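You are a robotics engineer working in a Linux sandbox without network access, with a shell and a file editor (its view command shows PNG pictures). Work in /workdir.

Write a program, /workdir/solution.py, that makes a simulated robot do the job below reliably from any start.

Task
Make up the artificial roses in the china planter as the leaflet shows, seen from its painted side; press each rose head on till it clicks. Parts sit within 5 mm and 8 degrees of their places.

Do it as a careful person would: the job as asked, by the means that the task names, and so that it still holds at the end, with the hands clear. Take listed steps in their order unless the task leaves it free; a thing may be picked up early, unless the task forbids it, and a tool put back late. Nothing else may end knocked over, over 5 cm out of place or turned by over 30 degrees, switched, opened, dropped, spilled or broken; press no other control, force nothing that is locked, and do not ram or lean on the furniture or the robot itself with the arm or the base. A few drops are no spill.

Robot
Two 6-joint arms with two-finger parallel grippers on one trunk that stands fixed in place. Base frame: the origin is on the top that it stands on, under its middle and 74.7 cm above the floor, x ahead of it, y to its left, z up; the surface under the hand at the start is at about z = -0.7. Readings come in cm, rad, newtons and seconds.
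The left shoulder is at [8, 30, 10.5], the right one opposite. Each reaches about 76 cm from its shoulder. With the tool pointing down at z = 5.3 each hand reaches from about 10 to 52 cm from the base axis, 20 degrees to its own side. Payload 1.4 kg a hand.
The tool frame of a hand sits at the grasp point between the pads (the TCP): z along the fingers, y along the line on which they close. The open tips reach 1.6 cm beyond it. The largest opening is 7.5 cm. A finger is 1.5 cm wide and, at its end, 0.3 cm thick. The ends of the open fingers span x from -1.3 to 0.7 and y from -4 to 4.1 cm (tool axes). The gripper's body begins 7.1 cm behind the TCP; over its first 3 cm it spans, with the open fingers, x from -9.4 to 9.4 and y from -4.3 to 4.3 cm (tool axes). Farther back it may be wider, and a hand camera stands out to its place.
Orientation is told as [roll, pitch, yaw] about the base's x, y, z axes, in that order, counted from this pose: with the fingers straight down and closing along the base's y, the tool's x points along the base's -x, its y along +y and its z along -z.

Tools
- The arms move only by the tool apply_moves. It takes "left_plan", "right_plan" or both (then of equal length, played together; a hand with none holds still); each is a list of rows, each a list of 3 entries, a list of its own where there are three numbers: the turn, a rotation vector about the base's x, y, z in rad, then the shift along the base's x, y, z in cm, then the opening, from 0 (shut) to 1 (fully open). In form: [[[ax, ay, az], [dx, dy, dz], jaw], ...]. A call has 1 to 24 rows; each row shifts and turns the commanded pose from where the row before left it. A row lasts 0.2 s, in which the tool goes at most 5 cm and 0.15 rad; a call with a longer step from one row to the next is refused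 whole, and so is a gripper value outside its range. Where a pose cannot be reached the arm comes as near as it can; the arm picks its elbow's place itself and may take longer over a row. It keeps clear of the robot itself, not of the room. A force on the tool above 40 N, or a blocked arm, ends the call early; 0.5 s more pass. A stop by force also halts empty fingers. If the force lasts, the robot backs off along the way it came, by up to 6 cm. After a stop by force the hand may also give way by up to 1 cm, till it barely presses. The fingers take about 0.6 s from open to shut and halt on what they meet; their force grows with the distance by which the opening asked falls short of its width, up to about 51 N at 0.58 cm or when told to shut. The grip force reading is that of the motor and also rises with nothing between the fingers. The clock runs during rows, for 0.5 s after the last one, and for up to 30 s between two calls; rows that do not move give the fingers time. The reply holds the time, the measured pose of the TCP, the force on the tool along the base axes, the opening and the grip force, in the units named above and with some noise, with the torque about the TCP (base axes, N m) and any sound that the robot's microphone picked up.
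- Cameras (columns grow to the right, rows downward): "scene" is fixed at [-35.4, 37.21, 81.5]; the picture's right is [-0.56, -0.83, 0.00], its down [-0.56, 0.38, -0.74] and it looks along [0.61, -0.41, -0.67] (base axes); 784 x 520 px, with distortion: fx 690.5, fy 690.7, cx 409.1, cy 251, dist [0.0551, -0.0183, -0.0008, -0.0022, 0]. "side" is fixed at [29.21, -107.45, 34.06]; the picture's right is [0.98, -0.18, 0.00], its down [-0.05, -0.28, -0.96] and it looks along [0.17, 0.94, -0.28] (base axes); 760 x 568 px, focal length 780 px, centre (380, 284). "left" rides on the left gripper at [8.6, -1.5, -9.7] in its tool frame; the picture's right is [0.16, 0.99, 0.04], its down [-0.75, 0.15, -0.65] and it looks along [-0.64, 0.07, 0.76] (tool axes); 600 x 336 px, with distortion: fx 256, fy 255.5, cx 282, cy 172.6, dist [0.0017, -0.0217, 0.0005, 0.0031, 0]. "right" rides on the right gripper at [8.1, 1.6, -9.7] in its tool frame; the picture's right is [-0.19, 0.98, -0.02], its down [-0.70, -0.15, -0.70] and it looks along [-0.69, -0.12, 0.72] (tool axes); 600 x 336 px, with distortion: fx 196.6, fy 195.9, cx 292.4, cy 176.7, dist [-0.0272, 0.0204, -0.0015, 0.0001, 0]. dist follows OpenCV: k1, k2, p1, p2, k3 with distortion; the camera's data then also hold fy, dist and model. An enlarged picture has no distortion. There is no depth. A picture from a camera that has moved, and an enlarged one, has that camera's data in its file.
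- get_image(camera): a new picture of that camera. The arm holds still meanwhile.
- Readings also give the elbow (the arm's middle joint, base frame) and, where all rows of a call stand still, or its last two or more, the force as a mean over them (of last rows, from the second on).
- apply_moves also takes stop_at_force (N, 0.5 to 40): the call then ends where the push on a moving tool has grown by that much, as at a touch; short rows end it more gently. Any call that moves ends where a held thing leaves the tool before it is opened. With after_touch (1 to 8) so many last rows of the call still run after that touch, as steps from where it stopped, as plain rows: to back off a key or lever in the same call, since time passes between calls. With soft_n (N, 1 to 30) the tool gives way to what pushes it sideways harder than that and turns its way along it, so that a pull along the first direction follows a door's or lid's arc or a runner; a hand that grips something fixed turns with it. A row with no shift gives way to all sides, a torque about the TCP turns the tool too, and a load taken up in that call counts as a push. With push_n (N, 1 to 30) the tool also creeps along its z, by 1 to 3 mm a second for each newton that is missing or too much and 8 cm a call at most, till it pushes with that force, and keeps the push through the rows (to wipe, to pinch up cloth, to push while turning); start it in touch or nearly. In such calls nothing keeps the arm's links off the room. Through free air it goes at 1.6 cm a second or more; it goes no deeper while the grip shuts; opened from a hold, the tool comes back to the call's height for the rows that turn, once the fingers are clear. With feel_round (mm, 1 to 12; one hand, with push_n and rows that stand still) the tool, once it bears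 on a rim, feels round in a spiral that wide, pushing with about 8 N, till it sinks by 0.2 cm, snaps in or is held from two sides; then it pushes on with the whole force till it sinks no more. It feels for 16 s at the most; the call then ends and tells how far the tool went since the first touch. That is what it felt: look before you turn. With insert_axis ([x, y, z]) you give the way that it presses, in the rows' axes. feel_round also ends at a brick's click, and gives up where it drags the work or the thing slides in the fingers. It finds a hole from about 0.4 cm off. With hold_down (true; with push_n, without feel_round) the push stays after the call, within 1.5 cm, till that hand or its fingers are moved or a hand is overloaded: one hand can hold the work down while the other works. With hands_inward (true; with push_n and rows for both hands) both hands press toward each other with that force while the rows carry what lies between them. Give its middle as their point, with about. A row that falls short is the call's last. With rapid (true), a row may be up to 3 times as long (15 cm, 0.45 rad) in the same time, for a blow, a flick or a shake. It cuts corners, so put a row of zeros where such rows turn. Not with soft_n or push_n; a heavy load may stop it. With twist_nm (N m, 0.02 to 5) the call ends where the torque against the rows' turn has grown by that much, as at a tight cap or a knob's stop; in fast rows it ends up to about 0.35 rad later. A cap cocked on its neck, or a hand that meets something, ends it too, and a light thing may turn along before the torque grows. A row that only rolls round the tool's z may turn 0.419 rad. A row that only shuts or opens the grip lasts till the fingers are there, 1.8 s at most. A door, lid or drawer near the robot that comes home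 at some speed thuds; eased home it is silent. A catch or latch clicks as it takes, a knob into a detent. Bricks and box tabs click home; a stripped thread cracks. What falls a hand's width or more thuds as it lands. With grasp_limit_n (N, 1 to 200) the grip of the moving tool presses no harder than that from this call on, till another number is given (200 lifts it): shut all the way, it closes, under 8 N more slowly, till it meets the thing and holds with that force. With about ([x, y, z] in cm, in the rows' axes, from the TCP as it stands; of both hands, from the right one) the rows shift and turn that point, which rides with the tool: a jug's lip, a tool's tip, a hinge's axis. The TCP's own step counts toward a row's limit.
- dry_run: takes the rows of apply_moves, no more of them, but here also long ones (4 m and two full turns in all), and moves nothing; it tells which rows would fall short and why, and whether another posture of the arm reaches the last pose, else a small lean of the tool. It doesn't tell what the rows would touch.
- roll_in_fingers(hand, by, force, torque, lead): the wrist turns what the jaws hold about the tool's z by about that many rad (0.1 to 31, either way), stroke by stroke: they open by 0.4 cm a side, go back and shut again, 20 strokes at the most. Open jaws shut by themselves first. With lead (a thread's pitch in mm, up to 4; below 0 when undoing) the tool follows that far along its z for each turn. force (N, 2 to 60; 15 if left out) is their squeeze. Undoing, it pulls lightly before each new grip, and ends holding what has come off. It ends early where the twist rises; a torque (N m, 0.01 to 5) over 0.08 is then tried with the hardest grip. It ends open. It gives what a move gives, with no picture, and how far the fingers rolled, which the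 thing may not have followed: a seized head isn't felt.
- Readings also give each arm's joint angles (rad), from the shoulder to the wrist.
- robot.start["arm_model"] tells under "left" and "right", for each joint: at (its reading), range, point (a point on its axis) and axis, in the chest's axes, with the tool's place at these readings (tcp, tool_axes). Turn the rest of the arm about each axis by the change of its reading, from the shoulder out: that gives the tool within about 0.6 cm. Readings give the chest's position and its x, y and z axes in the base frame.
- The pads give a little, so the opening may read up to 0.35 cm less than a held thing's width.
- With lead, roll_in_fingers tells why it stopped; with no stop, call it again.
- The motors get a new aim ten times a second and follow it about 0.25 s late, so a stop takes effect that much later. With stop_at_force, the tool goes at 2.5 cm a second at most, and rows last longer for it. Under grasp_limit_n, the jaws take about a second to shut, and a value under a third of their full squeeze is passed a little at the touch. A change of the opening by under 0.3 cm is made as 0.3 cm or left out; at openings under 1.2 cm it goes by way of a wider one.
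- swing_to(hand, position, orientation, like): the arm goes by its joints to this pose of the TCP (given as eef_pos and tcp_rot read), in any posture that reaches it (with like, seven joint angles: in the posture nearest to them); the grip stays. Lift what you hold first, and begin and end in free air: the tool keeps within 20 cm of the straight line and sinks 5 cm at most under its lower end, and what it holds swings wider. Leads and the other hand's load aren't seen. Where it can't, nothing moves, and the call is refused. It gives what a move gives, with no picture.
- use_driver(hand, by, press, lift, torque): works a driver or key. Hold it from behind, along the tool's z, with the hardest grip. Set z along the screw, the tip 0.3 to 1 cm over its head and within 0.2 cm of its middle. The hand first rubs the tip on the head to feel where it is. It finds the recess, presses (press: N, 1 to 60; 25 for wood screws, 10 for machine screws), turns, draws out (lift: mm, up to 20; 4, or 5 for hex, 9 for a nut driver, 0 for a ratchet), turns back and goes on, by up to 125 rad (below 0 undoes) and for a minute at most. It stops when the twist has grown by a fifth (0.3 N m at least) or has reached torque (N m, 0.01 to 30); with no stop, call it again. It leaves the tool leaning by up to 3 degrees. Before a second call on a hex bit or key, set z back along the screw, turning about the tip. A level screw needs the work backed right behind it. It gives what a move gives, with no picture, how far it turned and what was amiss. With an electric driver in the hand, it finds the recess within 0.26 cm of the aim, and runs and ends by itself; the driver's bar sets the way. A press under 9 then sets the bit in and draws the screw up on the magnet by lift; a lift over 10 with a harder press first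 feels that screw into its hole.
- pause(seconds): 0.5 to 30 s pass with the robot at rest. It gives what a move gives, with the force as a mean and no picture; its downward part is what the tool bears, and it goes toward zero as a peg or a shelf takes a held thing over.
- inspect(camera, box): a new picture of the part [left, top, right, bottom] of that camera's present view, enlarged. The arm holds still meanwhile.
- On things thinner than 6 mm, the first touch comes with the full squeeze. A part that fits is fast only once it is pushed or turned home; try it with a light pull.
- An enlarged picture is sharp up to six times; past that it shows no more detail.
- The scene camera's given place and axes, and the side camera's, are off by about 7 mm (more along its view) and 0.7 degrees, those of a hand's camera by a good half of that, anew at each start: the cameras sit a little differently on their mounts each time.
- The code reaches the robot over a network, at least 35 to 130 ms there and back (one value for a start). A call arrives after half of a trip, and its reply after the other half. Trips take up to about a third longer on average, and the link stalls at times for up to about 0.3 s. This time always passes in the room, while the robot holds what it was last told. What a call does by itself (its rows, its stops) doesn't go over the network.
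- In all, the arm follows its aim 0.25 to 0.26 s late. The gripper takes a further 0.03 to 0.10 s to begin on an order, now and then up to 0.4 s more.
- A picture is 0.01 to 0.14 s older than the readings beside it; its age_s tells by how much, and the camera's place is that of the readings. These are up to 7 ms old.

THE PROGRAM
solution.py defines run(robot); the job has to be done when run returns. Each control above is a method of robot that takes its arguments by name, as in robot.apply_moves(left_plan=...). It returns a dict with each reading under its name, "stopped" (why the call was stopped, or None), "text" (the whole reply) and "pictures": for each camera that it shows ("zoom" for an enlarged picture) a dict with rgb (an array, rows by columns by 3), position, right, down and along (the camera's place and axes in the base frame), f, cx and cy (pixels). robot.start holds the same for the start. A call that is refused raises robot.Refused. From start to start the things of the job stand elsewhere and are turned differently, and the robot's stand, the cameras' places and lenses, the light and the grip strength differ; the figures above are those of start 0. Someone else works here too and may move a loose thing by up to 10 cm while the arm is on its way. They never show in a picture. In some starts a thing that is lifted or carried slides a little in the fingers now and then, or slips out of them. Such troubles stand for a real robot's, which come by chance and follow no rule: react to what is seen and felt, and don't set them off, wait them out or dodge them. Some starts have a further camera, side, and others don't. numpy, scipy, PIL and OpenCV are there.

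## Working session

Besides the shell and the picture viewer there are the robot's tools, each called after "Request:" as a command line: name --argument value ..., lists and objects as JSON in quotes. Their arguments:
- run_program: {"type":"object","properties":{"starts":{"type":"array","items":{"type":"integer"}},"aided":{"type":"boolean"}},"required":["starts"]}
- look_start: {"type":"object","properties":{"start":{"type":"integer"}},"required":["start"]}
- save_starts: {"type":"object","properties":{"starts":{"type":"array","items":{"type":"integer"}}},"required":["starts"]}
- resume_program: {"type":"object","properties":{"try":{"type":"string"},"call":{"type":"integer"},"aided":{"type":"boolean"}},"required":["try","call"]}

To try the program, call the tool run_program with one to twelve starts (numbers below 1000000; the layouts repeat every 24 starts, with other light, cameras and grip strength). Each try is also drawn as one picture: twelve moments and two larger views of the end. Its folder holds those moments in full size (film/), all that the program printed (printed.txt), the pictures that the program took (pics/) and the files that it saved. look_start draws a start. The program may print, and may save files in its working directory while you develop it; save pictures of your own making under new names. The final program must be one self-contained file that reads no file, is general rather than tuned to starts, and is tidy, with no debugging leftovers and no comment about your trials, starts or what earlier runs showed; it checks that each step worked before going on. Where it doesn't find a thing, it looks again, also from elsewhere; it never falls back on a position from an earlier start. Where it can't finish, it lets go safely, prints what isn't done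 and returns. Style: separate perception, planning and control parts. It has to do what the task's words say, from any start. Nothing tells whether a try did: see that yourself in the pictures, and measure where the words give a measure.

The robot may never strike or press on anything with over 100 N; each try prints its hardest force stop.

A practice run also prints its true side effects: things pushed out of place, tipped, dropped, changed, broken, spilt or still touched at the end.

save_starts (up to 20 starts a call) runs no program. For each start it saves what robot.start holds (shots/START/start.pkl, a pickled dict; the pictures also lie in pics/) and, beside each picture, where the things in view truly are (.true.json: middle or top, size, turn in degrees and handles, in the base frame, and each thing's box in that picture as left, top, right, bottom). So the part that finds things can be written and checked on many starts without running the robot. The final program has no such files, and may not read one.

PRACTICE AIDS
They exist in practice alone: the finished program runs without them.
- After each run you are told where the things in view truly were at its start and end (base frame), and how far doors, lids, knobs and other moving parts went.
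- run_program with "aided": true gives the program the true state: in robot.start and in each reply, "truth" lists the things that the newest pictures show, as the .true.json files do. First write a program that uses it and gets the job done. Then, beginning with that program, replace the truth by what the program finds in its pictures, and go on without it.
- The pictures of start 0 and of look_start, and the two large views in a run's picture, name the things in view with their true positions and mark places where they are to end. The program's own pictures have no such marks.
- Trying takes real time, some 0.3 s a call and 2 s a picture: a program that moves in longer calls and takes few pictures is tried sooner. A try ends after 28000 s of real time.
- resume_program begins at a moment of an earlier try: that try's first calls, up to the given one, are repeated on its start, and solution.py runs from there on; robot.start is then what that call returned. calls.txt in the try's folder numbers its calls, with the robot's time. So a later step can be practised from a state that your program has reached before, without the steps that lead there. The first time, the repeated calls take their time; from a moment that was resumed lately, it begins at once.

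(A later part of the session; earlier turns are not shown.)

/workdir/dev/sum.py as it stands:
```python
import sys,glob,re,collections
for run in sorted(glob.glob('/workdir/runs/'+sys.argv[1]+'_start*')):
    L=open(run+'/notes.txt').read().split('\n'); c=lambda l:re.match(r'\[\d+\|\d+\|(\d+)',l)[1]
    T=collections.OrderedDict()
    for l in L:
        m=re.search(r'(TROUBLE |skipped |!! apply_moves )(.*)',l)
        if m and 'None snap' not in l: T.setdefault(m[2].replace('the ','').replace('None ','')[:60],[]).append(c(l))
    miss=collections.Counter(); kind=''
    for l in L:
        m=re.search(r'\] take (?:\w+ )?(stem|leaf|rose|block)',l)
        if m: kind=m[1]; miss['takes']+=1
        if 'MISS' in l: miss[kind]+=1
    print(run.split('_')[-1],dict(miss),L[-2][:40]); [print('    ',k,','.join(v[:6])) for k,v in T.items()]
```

Request:
run_program --starts '[257,258,259,260,261,262,263,264,265,266,267,268]'

```text
start 257: the program ran to its end; ended at 1508 s after 978 calls; force stops 0; side effects: none; picture: runs/063_start257/film.png
truly, at the start (base frame, cm): china planter middle [45.3, -18.5, 2.8], turned -99.0 degrees; stem block middle [23.4, -16.0, 3.1], turned 115.0 degrees; short flower stem middle [45.6, 16.0, 6.7], turned -96.0 degrees; medium flower stem middle [44.2, 2.5, 8.5], turned -96.0 degrees; leaf pair middle [60.7, 11.2, 0.7], turned 3.0 degrees; long flower stem middle [45.8, 20.5, 10.4], turned -96.0 degrees; leaf pair middle [39.7, 29.3, 0.7], turned 111.0 degrees; medium flower stem middle [45.1, 11.5, 8.5], turned -96.0 degrees; leaf pair middle [29.6, 3.7, 1.8], turned -89.0 degrees; short flower stem middle [44.6, 7.0, 6.7], turned -96.0 degrees; blue rose head middle [13.3, -51.4, 1.6], turned 108.0 degrees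; pink rose head middle [33.3, -45.2, 2.7], turned 116.0 degrees; white rose head middle [19.0, -35.9, 1.6], turned -111.0 degrees; yellow rose head middle [29.4, -33.2, 1.6], turned 29.0 degrees; red rose head middle [33.6, -60.1, 2.7], turned -65.0 degrees; rose planter leaflet middle [62.7, -20.7, 13.3], turned -95.0 degrees
truly, at the end (base frame, cm): china planter middle [45.3, -18.5, 2.8], turned -99.0 degrees; stem block middle [45.4, -18.5, 4.1], turned 81.0 degrees; short flower stem middle [47.1, -7.9, 7.1], turned -144.0 degrees; medium flower stem middle [44.6, -23.8, 9.0], turned -114.0 degrees; leaf pair middle [45.4, -18.5, 15.8], turned -101.0 degrees; long flower stem middle [45.4, -18.4, 10.8], turned -146.0 degrees; leaf pair middle [44.5, -23.8, 12.1], turned 82.0 degrees; medium flower stem middle [46.3, -13.2, 9.0], turned -126.0 degrees; leaf pair middle [46.2, -13.2, 12.1], turned -96.0 degrees; short flower stem middle [43.7, -29.2, 7.1], turned -128.0 degrees; blue rose head middle [47.1, -7.9, 14.3], turned -86.0 degrees; pink rose head middle [46.3, -13.2, 17.9], turned -164.0 degrees; white rose head middle [45.5, -18.4, 21.6], turned 67.0 degrees; yellow rose head middle [44.6, -23.8, 17.9], turned 94.0 degrees; red rose head middle [43.7, -29.2, 14.3], turned 15.0 degrees

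start 258: the program ran to its end; ended at 1509 s after 933 calls; force stops 0; side effects: none; picture: runs/063_start258/film.png
truly, at the start (base frame, cm): china planter middle [38.9, 1.3, 2.3], turned 97.0 degrees; stem block middle [14.9, -5.1, 2.5], turned 90.0 degrees; short flower stem middle [39.4, 34.3, 6.1], turned -85.0 degrees; medium flower stem middle [40.6, 21.0, 7.9], turned -85.0 degrees; leaf pair middle [45.6, 30.5, 0.2], turned 172.0 degrees; long flower stem middle [38.8, 38.8, 9.7], turned -85.0 degrees; leaf pair middle [21.9, 38.1, 0.2], turned -167.0 degrees; medium flower stem middle [39.8, 29.9, 7.9], turned -85.0 degrees; leaf pair middle [17.2, 19.9, 0.2], turned 49.0 degrees; short flower stem middle [40.2, 25.4, 6.1], turned -85.0 degrees; yellow rose head middle [52.0, -13.2, 1.1], turned -85.0 degrees; white rose head middle [27.8, 3.8, 1.1], turned -17.0 degrees; blue rose head middle [52.0, -46.2, 1.1], turned -144.0 degrees; red rose head middle [27.3, -9.9, 1.1], turned -64.0 degrees; pink rose head middle [16.8, -45.5, 1.1], turned 11.0 degrees; rose planter leaflet middle [64.8, 1.7, 11.8], turned -88.0 degrees
truly, at the end (base frame, cm): china planter middle [38.9, 1.3, 2.3], turned 97.0 degrees; stem block middle [38.8, 1.3, 3.6], turned 96.0 degrees; short flower stem middle [40.1, -9.2, 6.5], turned -100.0 degrees; medium flower stem middle [39.5, -3.9, 8.4], turned -99.0 degrees; leaf pair middle [38.8, 1.3, 15.1], turned 97.0 degrees; long flower stem middle [38.8, 1.2, 10.2], turned -126.0 degrees; leaf pair middle [38.3, 6.5, 11.5], turned 97.0 degrees; medium flower stem middle [38.3, 6.6, 8.4], turned -143.0 degrees; leaf pair middle [39.4, -4.0, 11.5], turned -81.0 degrees; short flower stem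 middle [37.6, 11.8, 6.5], turned -99.0 degrees; yellow rose head middle [40.1, -9.2, 13.6], turned -61.0 degrees; white rose head middle [39.5, -3.9, 17.2], turned -9.0 degrees; blue rose head middle [38.8, 1.2, 20.9], turned -50.0 degrees; red rose head middle [38.3, 6.6, 17.2], turned -59.0 degrees; pink rose head middle [37.7, 11.8, 13.6], turned -173.0 degrees

start 259: the program ran to its end; ended at 1551 s after 1017 calls; force stops 0; side effects: none; picture: runs/063_start259/film.png
truly, at the start (base frame, cm): china planter middle [41.3, 12.8, 2.0], turned -88.0 degrees; stem block middle [9.6, -2.3, 2.2], turned 76.0 degrees; short flower stem middle [47.8, 43.9, 5.4], turned -97.0 degrees; medium flower stem middle [46.8, 35.9, 7.1], turned -97.0 degrees; leaf pair middle [28.1, 50.7, 0.1], turned -31.0 degrees; long flower stem middle [48.3, 47.4, 8.7], turned -82.0 degrees; leaf pair middle [23.9, 36.8, 0.1], turned -14.0 degrees; medium flower stem middle [47.3, 39.9, 7.1], turned -97.0 degrees; leaf pair middle [29.3, 25.1, 0.1], turned 158.0 degrees; short flower stem middle [46.3, 31.9, 5.4], turned -97.0 degrees; blue rose head middle [25.5, -39.0, 0.9], turned -14.0 degrees; pink rose head middle [45.1, -10.6, 0.9], turned -76.0 degrees; white rose head middle [54.7, -12.3, 0.9], turned 167.0 degrees; yellow rose head middle [46.9, -29.4, 0.9], turned -45.0 degrees; red rose head middle [37.8, -19.3, 1.8], turned -62.0 degrees
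truly, at the end (base frame, cm): china planter middle [41.3, 12.8, 2.0], turned -88.0 degrees; stem block middle [41.2, 12.8, 3.1], turned 92.0 degrees; short flower stem middle [41.6, 3.2, 5.8], turned -119.0 degrees; medium flower stem middle [41.1, 17.7, 7.4], turned -117.0 degrees; leaf pair middle [41.1, 17.7, 10.3], turned -89.0 degrees; long flower stem middle [41.1, 12.7, 9.1], turned -163.0 degrees; leaf pair middle [41.4, 8.1, 10.3], turned -87.0 degrees; medium flower stem middle [41.4, 8.1, 7.4], turned -103.0 degrees; leaf pair middle [41.1, 12.7, 13.5], turned 92.0 degrees; short flower stem middle [41.0, 22.4, 5.8], turned -132.0 degrees; blue rose head middle [41.0, 22.4, 12.2], turned 88.0 degrees; pink rose head middle [41.1, 17.7, 15.5], turned -104.0 degrees; white rose head middle [41.2, 12.7, 18.7], turned 151.0 degrees; yellow rose head middle [41.4, 8.1, 15.5], turned 34.0 degrees; red rose head middle [41.6, 3.2, 12.2], turned -20.0 degrees

start 260: the program ran to its end; ended at 1922 s after 1159 calls; force stops 0; side effects: none; picture: runs/063_start260/film.png
truly, at the start (base frame, cm): china planter middle [41.4, -19.7, 2.0], turned 82.0 degrees; stem block middle [28.7, -23.6, 2.2], turned -81.0 degrees; short flower stem middle [39.4, 12.8, 5.6], turned -81.0 degrees; medium flower stem middle [41.5, 0.4, 7.2], turned -81.0 degrees; leaf pair middle [16.7, -9.4, 0.0], turned -172.0 degrees; long flower stem middle [38.4, 16.9, 8.9], turned -81.0 degrees; leaf pair middle [15.6, 12.4, 0.0], turned 92.0 degrees; medium flower stem middle [40.1, 8.7, 7.2], turned -81.0 degrees; leaf pair middle [33.4, 7.9, 0.0], turned -138.0 degrees; short flower stem middle [40.8, 4.5, 5.6], turned -81.0 degrees; blue rose head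 middle [54.2, -42.1, 0.8], turned 20.0 degrees; pink rose head middle [65.3, -53.6, 0.8], turned -19.0 degrees; white rose head middle [21.9, -39.0, 0.8], turned 116.0 degrees; yellow rose head middle [37.7, -42.4, 1.8], turned -156.0 degrees; red rose head middle [40.4, -59.5, 1.8], turned -169.0 degrees
truly, at the end (base frame, cm): china planter middle [41.4, -19.7, 2.0], turned 82.0 degrees; stem block middle [41.3, -19.7, 3.2], turned -98.0 degrees; short flower stem middle [42.8, -9.8, 6.0], turned -127.0 degrees; medium flower stem middle [40.5, -24.7, 7.6], turned -50.0 degrees; leaf pair middle [40.5, -24.6, 10.6], turned 82.0 degrees; long flower stem middle [41.2, -19.6, 9.3], turned -126.0 degrees; leaf pair middle [41.2, -19.6, 13.9], turned 83.0 degrees; medium flower stem middle [42.0, -14.7, 7.6], turned -89.0 degrees; leaf pair middle [42.0, -14.7, 10.6], turned 83.0 degrees; short flower stem middle [39.8, -29.5, 6.0], turned -130.0 degrees; blue rose head middle [39.8, -29.5, 12.6], turned 74.0 degrees; pink rose head middle [40.5, -24.7, 16.0], turned 150.0 degrees; white rose head middle [41.2, -19.6, 19.3], turned -131.0 degrees; yellow rose head middle [42.0, -14.7, 16.0], turned -64.0 degrees; red rose head middle [42.8, -9.8, 12.6], turned -72.0 degrees

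start 261: the program ran to its end; ended at 1384 s after 903 calls; force stops 0; side effects: none; picture: runs/063_start261/film.png
truly, at the start (base frame, cm): china planter middle [37.1, -8.6, 2.5], turned -99.0 degrees; stem block middle [20.7, -16.9, 2.7], turned -100.0 degrees; short flower stem middle [47.7, 26.5, 6.2], turned -97.0 degrees; medium flower stem middle [46.2, 13.5, 8.0], turned -97.0 degrees; leaf pair middle [46.0, 39.7, 0.4], turned -106.0 degrees; long flower stem middle [47.9, 30.9, 9.8], turned -97.0 degrees; leaf pair middle [58.2, 21.7, 0.4], turned 69.0 degrees; medium flower stem middle [47.2, 22.0, 8.0], turned -97.0 degrees; leaf pair middle [17.6, 23.6, 0.4], turned -5.0 degrees; short flower stem middle [46.7, 17.8, 6.2], turned -97.0 degrees; blue rose head middle [21.3, -36.5, 1.3], turned 91.0 degrees; pink rose head middle [38.5, -55.2, 1.3], turned -3.0 degrees; red rose head middle [13.1, -48.8, 1.3], turned -105.0 degrees; white rose head middle [44.9, -28.6, 1.2], turned -13.0 degrees; yellow rose head middle [47.6, -17.9, 1.3], turned 51.0 degrees; rose planter leaflet middle [64.2, -13.8, 12.3], turned -92.0 degrees
truly, at the end (base frame, cm): china planter middle [37.1, -8.6, 2.5], turned -99.0 degrees; stem block middle [37.1, -8.5, 3.7], turned -99.0 degrees; short flower stem middle [38.7, 1.8, 6.7], turned -129.0 degrees; medium flower stem middle [37.9, -3.3, 8.4], turned 172.0 degrees; leaf pair middle [37.9, -3.3, 11.5], turned -97.0 degrees; long flower stem middle [37.2, -8.5, 10.2], turned -144.0 degrees; leaf pair middle [37.2, -8.5, 15.0], turned 81.0 degrees; medium flower stem middle [36.4, -13.6, 8.4], turned -128.0 degrees; leaf pair middle [36.3, -13.6, 11.5], turned -99.0 degrees;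 short flower stem middle [35.6, -18.9, 6.7], turned -114.0 degrees; blue rose head middle [38.7, 1.8, 13.6], turned -129.0 degrees; pink rose head middle [37.9, -3.3, 17.1], turned 110.0 degrees; red rose head middle [37.2, -8.5, 20.7], turned 50.0 degrees; white rose head middle [36.4, -13.6, 17.1], turned 2.0 degrees; yellow rose head middle [35.6, -18.9, 13.6], turned 27.0 degrees

start 262: the program ran to its end; ended at 1383 s after 913 calls; force stops 0; side effects: none; picture: runs/063_start262/film.png
truly, at the start (base frame, cm): china planter middle [44.0, -17.6, 2.1], turned -69.0 degrees; stem block middle [28.8, -24.6, 2.3], turned -84.0 degrees; short flower stem middle [40.2, 1.3, 5.8], turned -76.0 degrees; medium flower stem middle [37.0, 13.6, 7.5], turned -76.0 degrees; leaf pair middle [10.6, -13.0, 0.1], turned -54.0 degrees; long flower stem middle [35.7, 17.7, 9.2], turned -76.0 degrees; leaf pair middle [41.4, 25.2, 0.1], turned 45.0 degrees; medium flower stem middle [38.1, 9.5, 7.5], turned -76.0 degrees; leaf pair middle [15.9, -1.5, 0.1], turned 114.0 degrees; short flower stem middle [39.2, 5.4, 5.8], turned -76.0 degrees; blue rose head middle [59.4, -41.0, 1.0], turned 12.0 degrees; pink rose head middle [67.8, -42.0, 1.0], turned 151.0 degrees; red rose head middle [49.9, -53.3, 2.0], turned -169.0 degrees; white rose head middle [38.8, -38.8, 1.0], turned -143.0 degrees; yellow rose head middle [27.7, -43.4, 1.0], turned -104.0 degrees
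truly, at the end (base frame, cm): china planter middle [44.0, -17.6, 2.1], turned -69.0 degrees; stem block middle [44.1, -17.6, 3.3], turned 111.0 degrees; short flower stem middle [47.7, -27.1, 6.2], turned -100.0 degrees; medium flower stem middle [42.4, -12.9, 7.9], turned -56.0 degrees; leaf pair middle [42.4, -12.8, 10.9], turned -70.0 degrees; long flower stem middle [44.2, -17.6, 9.6], turned -101.0 degrees; leaf pair middle [44.2, -17.6, 14.3], turned -70.0 degrees; medium flower stem middle [45.9, -22.3, 7.9], turned -100.0 degrees; leaf pair middle [45.8, -22.3, 10.9], turned 110.0 degrees; short flower stem middle [40.5, -8.1, 6.2], turned -72.0 degrees; blue rose head middle [40.5, -8.1, 12.9], turned 44.0 degrees; pink rose head middle [42.4, -12.9, 16.4], turned 126.0 degrees; red rose head middle [44.3, -17.6, 19.8], turned -135.0 degrees; white rose head middle [45.9, -22.3, 16.4], turned -155.0 degrees; yellow rose head middle [47.7, -27.1, 12.9], turned -87.0 degrees

start 263: the program ran to its end; ended at 1444 s after 930 calls; force stops 0; side effects: none; picture: runs/063_start263/film.png
truly, at the start (base frame, cm): china planter middle [34.9, 5.3, 2.1], turned -98.0 degrees; stem block middle [15.1, 13.8, 2.3], turned 89.0 degrees; short flower stem middle [40.2, 39.3, 5.5], turned -87.0 degrees; medium flower stem middle [40.9, 27.5, 7.1], turned -87.0 degrees; leaf pair middle [25.3, 45.1, 0.3], turned 35.0 degrees; long flower stem middle [39.7, 43.2, 8.7], turned -87.0 degrees; leaf pair middle [23.7, 28.1, 0.3], turned -175.0 degrees; medium flower stem middle [40.4, 35.3, 7.1], turned -87.0 degrees; leaf pair middle [45.2, -1.1, 0.2], turned -168.0 degrees; short flower stem middle [40.7, 31.4, 5.5], turned -87.0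 degrees; blue rose head middle [26.6, -32.0, 1.0], turned 179.0 degrees; pink rose head middle [25.9, 6.3, 1.0], turned 74.0 degrees; red rose head middle [42.3, -24.9, 1.9], turned 42.0 degrees; white rose head middle [23.0, -12.5, 1.0], turned -62.0 degrees; yellow rose head middle [39.5, -41.2, 1.0], turned -97.0 degrees; rose planter leaflet middle [63.4, 17.3, 12.7], turned -84.0 degrees
truly, at the end (base frame, cm): china planter middle [34.9, 5.3, 2.1], turned -98.0 degrees; stem block middle [34.9, 5.3, 3.2], turned 82.0 degrees; short flower stem middle [33.7, -4.0, 5.8], turned 173.0 degrees; medium flower stem middle [35.6, 9.9, 7.4], turned -113.0 degrees; leaf pair middle [34.4, 0.5, 10.2], turned -97.0 degrees; long flower stem middle [34.9, 5.3, 9.0], turned -128.0 degrees; leaf pair middle [34.9, 5.4, 13.4], turned 83.0 degrees; medium flower stem middle [34.3, 0.6, 7.4], turned -97.0 degrees; leaf pair middle [35.6, 9.9, 10.2], turned -97.0 degrees; short flower stem middle [36.3, 14.6, 5.8], turned -128.0 degrees; blue rose head middle [36.3, 14.6, 12.1], turned -84.0 degrees; pink rose head middle [35.6, 9.9, 15.3], turned 22.0 degrees; red rose head middle [34.9, 5.3, 18.5], turned 110.0 degrees; white rose head middle [34.3, 0.6, 15.3], turned -64.0 degrees; yellow rose head middle [33.7, -4.0, 12.1], turned -29.0 degrees

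start 264: the program ran to its end; ended at 1367 s after 933 calls; force stops 0; side effects: none; picture: runs/063_start264/film.png
truly, at the start (base frame, cm): china planter middle [39.2, -20.8, 2.2], turned -81.0 degrees; stem block middle [23.0, -24.7, 2.4], turned -71.0 degrees; short flower stem middle [40.9, 13.1, 5.7], turned -80.0 degrees; medium flower stem middle [42.4, 5.0, 7.4], turned -80.0 degrees; leaf pair middle [50.2, 3.3, 0.2], turned -171.0 degrees; long flower stem middle [39.2, 21.3, 9.1], turned -80.0 degrees; leaf pair middle [14.9, 14.4, 0.2], turned 76.0 degrees; medium flower stem middle [40.2, 17.2, 7.4], turned -80.0 degrees; leaf pair middle [24.5, 30.1, 0.2], turned -115.0 degrees; short flower stem middle [41.6, 9.1, 5.7], turned -80.0 degrees; yellow rose head middle [50.1, -20.1, 1.0], turned 112.0 degrees; white rose head middle [63.2, -41.9, 1.0], turned 136.0 degrees; blue rose head middle [34.6, -36.6, 1.0], turned 9.0 degrees; red rose head middle [56.5, -33.3, 1.0], turned 170.0 degrees; pink rose head middle [31.6, -48.1, 1.0], turned -133.0 degrees; rose planter leaflet middle [67.7, -8.5, 13.1], turned -79.0 degrees
truly, at the end (base frame, cm): china planter middle [39.2, -20.9, 2.2], turned -81.0 degrees; stem block middle [39.3, -20.9, 3.4], turned 99.0 degrees; short flower stem middle [37.6, -11.2, 6.1], turned -96.0 degrees; medium flower stem middle [40.1, -25.7, 7.8], turned -112.0 degrees; leaf pair middle [38.5, -15.9, 10.7], turned 99.0 degrees; long flower stem middle [39.3, -20.9, 9.5], turned -112.0 degrees; leaf pair middle [40.0, -25.7, 10.7], turned -80.0 degrees; medium flower stem middle [38.5, -16.0, 7.8], turned -97.0 degrees; leaf pair middle [39.3, -20.9, 14.1], turned -80.0 degrees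; short flower stem middle [41.0, -30.7, 6.1], turned -96.0 degrees; yellow rose head middle [37.6, -11.2, 12.7], turned 168.0 degrees; white rose head middle [38.5, -16.0, 16.1], turned -138.0 degrees; blue rose head middle [39.3, -20.9, 19.4], turned 17.0 degrees; red rose head middle [40.1, -25.7, 16.1], turned -163.0 degrees; pink rose head middle [41.0, -30.7, 12.7], turned -137.0 degrees

start 265: the program ran to its end; ended at 1347 s after 869 calls; force stops 0; side effects: none; picture: runs/063_start265/film.png
truly, at the start (base frame, cm): china planter middle [40.8, -10.1, 2.9], turned 99.0 degrees; stem block middle [22.2, -16.3, 3.1], turned -89.0 degrees; short flower stem middle [45.5, 20.7, 6.6], turned -92.0 degrees; medium flower stem middle [45.1, 7.9, 8.3], turned -92.0 degrees; leaf pair middle [28.5, 31.4, 0.9], turned 156.0 degrees; long flower stem middle [45.3, 25.0, 10.0], turned -92.0 degrees; leaf pair middle [24.2, 0.5, 0.9], turned 91.0 degrees; medium flower stem middle [45.3, 16.5, 8.3], turned -92.0 degrees; leaf pair middle [12.5, 0.8, 0.9], turned -179.0 degrees; short flower stem middle [45.2, 12.2, 6.6], turned -92.0 degrees; yellow rose head middle [12.1, -42.8, 1.7], turned -178.0 degrees; white rose head middle [36.1, -30.8, 1.7], turned -56.0 degrees; blue rose head middle [18.9, -35.2, 1.7], turned 160.0 degrees; red rose head middle [50.5, -33.0, 1.7], turned 24.0 degrees; pink rose head middle [36.7, -43.0, 2.7], turned -128.0 degrees; rose planter leaflet middle [66.2, -18.4, 13.4], turned -92.0 degrees
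truly, at the end (base frame, cm): china planter middle [40.8, -10.1, 2.9], turned 99.0 degrees; stem block middle [40.8, -10.2, 4.1], turned -80.0 degrees; short flower stem middle [39.0, -0.1, 7.0], turned -140.0 degrees; medium flower stem middle [41.7, -15.1, 8.7], turned -109.0 degrees; leaf pair middle [40.7, -10.3, 15.2], turned -80.0 degrees; long flower stem middle [40.8, -10.3, 10.4], turned 75.0 degrees; leaf pair middle [39.8, -5.1, 11.7], turned 100.0 degrees; medium flower stem middle [39.9, -5.1, 8.7], turned -153.0 degrees; leaf pair middle [41.6, -15.2, 11.7], turned 99.0 degrees; short flower stem middle [42.4, -20.2, 7.0], turned -80.0 degrees; yellow rose head middle [42.4, -20.2, 13.8], turned -108.0 degrees; white rose head middle [41.7, -15.1, 17.2], turned -2.0 degrees; blue rose head middle [40.8, -10.3, 20.7], turned -141.0 degrees; red rose head middle [39.9, -5.1, 17.2], turned 84.0 degrees; pink rose head middle [39.0, -0.1, 13.8], turned -59.0 degrees

start 266: the program ran to its end; ended at 1544 s after 973 calls; force stops 0; side effects: none; picture: runs/063_start266/film.png
truly, at the start (base frame, cm): china planter middle [36.4, -1.9, 2.6], turned -97.0 degrees; stem block middle [20.1, -16.9, 2.7], turned -118.0 degrees; short flower stem middle [43.2, 9.7, 5.9], turned -90.0 degrees; medium flower stem middle [43.2, 21.5, 7.5], turned -90.0 degrees; leaf pair middle [48.6, 8.9, 0.7], turned -15.0 degrees; long flower stem middle [42.9, 25.4, 9.1], turned -90.0 degrees; leaf pair middle [18.4, 14.2, 0.7], turned -142.0 degrees; medium flower stem middle [43.2, 13.6, 7.5], turned -90.0 degrees; leaf pair middle [26.0, 36.9, 0.7], turned -82.0 degrees; short flower stem middle [43.2, 17.5, 5.9], turned -90.0 degrees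; blue rose head middle [39.5, -49.5, 2.4], turned -38.0 degrees; yellow rose head middle [15.3, -36.6, 1.5], turned -121.0 degrees; white rose head middle [44.7, -28.2, 1.5], turned -9.0 degrees; red rose head middle [34.7, -35.7, 2.4], turned -149.0 degrees; pink rose head middle [46.7, -59.8, 1.5], turned -97.0 degrees; rose planter leaflet middle [64.1, -8.9, 13.6], turned -91.0 degrees
truly, at the end (base frame, cm): china planter middle [36.4, -1.9, 2.6], turned -97.0 degrees; stem block middle [36.4, -1.8, 3.7], turned -97.0 degrees; short flower stem middle [35.2, -11.1, 6.3], turned -52.0 degrees; medium flower stem middle [37.1, 2.8, 7.9], turned -112.0 degrees; leaf pair middle [35.8, -6.5, 10.6], turned -98.0 degrees; long flower stem middle [36.4, -1.9, 9.5], turned -143.0 degrees; leaf pair middle [37.1, 2.8, 10.6], turned 82.0 degrees; medium flower stem middle [35.8, -6.5, 7.9], turned -83.0 degrees; leaf pair middle [36.3, -1.9, 13.8], turned -97.0 degrees; short flower stem middle [37.6, 7.4, 6.3], turned -112.0 degrees; blue rose head middle [37.6, 7.4, 12.5], turned 44.0 degrees; yellow rose head middle [37.1, 2.8, 15.7], turned -39.0 degrees; white rose head middle [36.4, -1.9, 18.9], turned 42.0 degrees; red rose head middle [35.8, -6.5, 15.7], turned -96.0 degrees; pink rose head middle [35.2, -11.1, 12.5], turned -7.0 degrees

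start 267: the program ran to its end; ended at 1419 s after 901 calls; force stops 0; side effects: none; picture: runs/063_start267/film.png
truly, at the start (base frame, cm): china planter middle [40.7, -20.7, 2.5], turned -82.0 degrees; stem block middle [26.8, -23.5, 2.7], turned 82.0 degrees; short flower stem middle [37.9, 15.5, 6.3], turned -77.0 degrees; medium flower stem middle [39.8, 6.7, 8.1], turned -77.0 degrees; leaf pair middle [18.9, -6.4, 0.4], turned -80.0 degrees; long flower stem middle [36.6, 19.8, 9.9], turned -77.0 degrees; leaf pair middle [21.5, 25.2, 0.4], turned -69.0 degrees; medium flower stem middle [40.8, 2.4, 8.1], turned -77.0 degrees; leaf pair middle [49.7, -10.3, 0.4], turned -153.0 degrees; short flower stem middle [38.8, 11.1, 6.3], turned -77.0 degrees; blue rose head middle [48.3, -40.1, 2.3], turned -7.0 degrees; pink rose head middle [23.3, -41.8, 1.2], turned -22.0 degrees; red rose head middle [31.0, -66.0, 1.2], turned 122.0 degrees; yellow rose head middle [65.9, -42.6, 1.2], turned 86.0 degrees; white rose head middle [27.1, -53.4, 1.2], turned 47.0 degrees
truly, at the end (base frame, cm): china planter middle [40.7, -20.7, 2.5], turned -82.0 degrees; stem block middle [40.7, -20.6, 3.7], turned 98.0 degrees; short flower stem middle [39.2, -10.0, 6.7], turned -82.0 degrees; medium flower stem middle [40.0, -15.4, 8.5], turned -97.0 degrees; leaf pair middle [40.0, -15.4, 11.7], turned -84.0 degrees; long flower stem middle [40.8, -20.7, 10.3], turned -126.0 degrees; leaf pair middle [41.4, -25.8, 11.7], turned -82.0 degrees; medium flower stem middle [41.4, -25.9, 8.5], turned -111.0 degrees; leaf pair middle [40.8, -20.7, 15.3], turned -81.0 degrees; short flower stem middle [42.3, -31.2, 6.7], turned -113.0 degrees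; blue rose head middle [39.2, -10.0, 13.8], turned 27.0 degrees; pink rose head middle [40.0, -15.4, 17.4], turned 49.0 degrees; red rose head middle [40.8, -20.7, 21.1], turned -153.0 degrees; yellow rose head middle [41.4, -25.9, 17.4], turned 129.0 degrees; white rose head middle [42.3, -31.2, 13.8], turned 89.0 degrees

start 268: the program ran to its end; ended at 1663 s after 1015 calls; force stops 0; side effects: none; picture: runs/063_start268/film.png
truly, at the start (base frame, cm): china planter middle [30.8, 10.6, 2.0], turned -79.0 degrees; stem block middle [21.6, 4.6, 2.2], turned 95.0 degrees; short flower stem middle [31.7, 30.6, 5.5], turned -78.0 degrees; medium flower stem middle [29.1, 42.5, 7.1], turned -78.0 degrees; leaf pair middle [-1.1, 8.7, 0.1], turned -66.0 degrees; long flower stem middle [28.0, 46.4, 8.7], turned -78.0 degrees; leaf pair middle [15.3, 53.8, 0.1], turned 152.0 degrees; medium flower stem middle [30.8, 34.6, 7.1], turned -78.0 degrees; leaf pair middle [21.0, 41.6, 0.1], turned 122.0 degrees; short flower stem middle [30.0, 38.5, 5.5], turned -78.0 degrees; yellow rose head middle [43.1, -2.5, 0.9], turned -171.0 degrees; blue rose head middle [20.9, -34.2, 0.9], turned 159.0 degrees; red rose head middle [40.1, 18.4, 0.9], turned 102.0 degrees; white rose head middle [18.2, -23.1, 0.9], turned -131.0 degrees; pink rose head middle [37.4, -16.2, 1.9], turned -169.0 degrees
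truly, at the end (base frame, cm): china planter middle [30.8, 10.6, 2.0], turned -79.0 degrees; stem block middle [30.9, 10.6, 3.2], turned 101.0 degrees; short flower stem middle [32.6, 1.2, 5.9], turned -140.0 degrees; medium flower stem middle [30.0, 15.4, 7.5], turned -169.0 degrees; leaf pair middle [30.9, 10.6, 13.6], turned 101.0 degrees; long flower stem middle [30.9, 10.6, 9.1], turned -124.0 degrees; leaf pair middle [30.1, 15.4, 10.3], turned 101.0 degrees; medium flower stem middle [31.7, 5.9, 7.5], turned -155.0 degrees; leaf pair middle [31.8, 5.9, 10.3], turned -80.0 degrees; short flower stem middle [29.1, 20.0, 5.9], turned -108.0 degrees; yellow rose head middle [29.1, 20.0, 12.2], turned 109.0 degrees; blue rose head middle [30.0, 15.4, 15.5], turned 174.0 degrees; red rose head middle [30.9, 10.6, 18.8], turned -52.0 degrees; white rose head middle [31.7, 5.9, 15.5], turned -134.0 degrees; pink rose head middle [32.6, 1.2, 12.2], turned -98.0 degrees
```

```bash
cd /workdir && python3 dev/sum.py 063 | tail -60; grep -c "askew" runs/063*/notes.txt
```

```text
start257 {'takes': 18, 'stem': 3} [1500|129|978] END 303 MB
start258 {'takes': 17, 'rose': 1} [1424|121|933] END 337 MB
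     fingers missed white rose 675
start259 {'takes': 19, 'leaf': 1, 'rose': 1} [1468|126|1017] END 336 MB
start260 {'takes': 24, 'stem': 1, 'rose': 1} [1753|140|1159] END 308 MB
start261 {'takes': 16} [1301|113|903] END 302 MB
start262 {'takes': 15, 'leaf': 2, 'rose': 2} [1413|150|913] END 317 MB
start263 {'takes': 17, 'stem': 1, 'rose': 2} [1373|115|930] END 315 MB
start264 {'takes': 16, 'stem': 3} [1341|115|933] END 309 MB
start265 {'takes': 16, 'stem': 1} [1382|120|869] END 310 MB
start266 {'takes': 20} [1495|166|973] END 303 MB
start267 {'takes': 15, 'stem': 1} [1445|155|901] END 327 MB
     block stuck in planter 233
start268 {'takes': 20, 'stem': 3} [1555|153|1015] END 313 MB
runs/063_start257/notes.txt:3
runs/063_start258/notes.txt:6
runs/063_start259/notes.txt:9
runs/063_start260/notes.txt:18
runs/063_start261/notes.txt:6
runs/063_start262/notes.txt:3
runs/063_start263/notes.txt:6
runs/063_start264/notes.txt:3
runs/063_start265/notes.txt:6
runs/063_start266/notes.txt:9
runs/063_start267/notes.txt:3
runs/063_start268/notes.txt:9
```

```bash
cd /workdir && python3 dev/clean.py && python3 -m py_compile solution.py && wc -l solution.py && grep -n "note(\|open(\|imwrite\|\.save(\|truth\|pickle\|DEBUG\|debug" solution.py | head -20; grep -n "print(" solution.py
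```

```text
unused: []
undefined: []
locals plan_survey {'row'}
3087 lines; over 120: 0 max 120
3086 solution.py
3072:                print(f"While clearing away: {trouble}")
3075:                print(f"Not done: the {step.part.name} is not in its place")
3085:        print(f"The roses are not made up: {trouble}")
```

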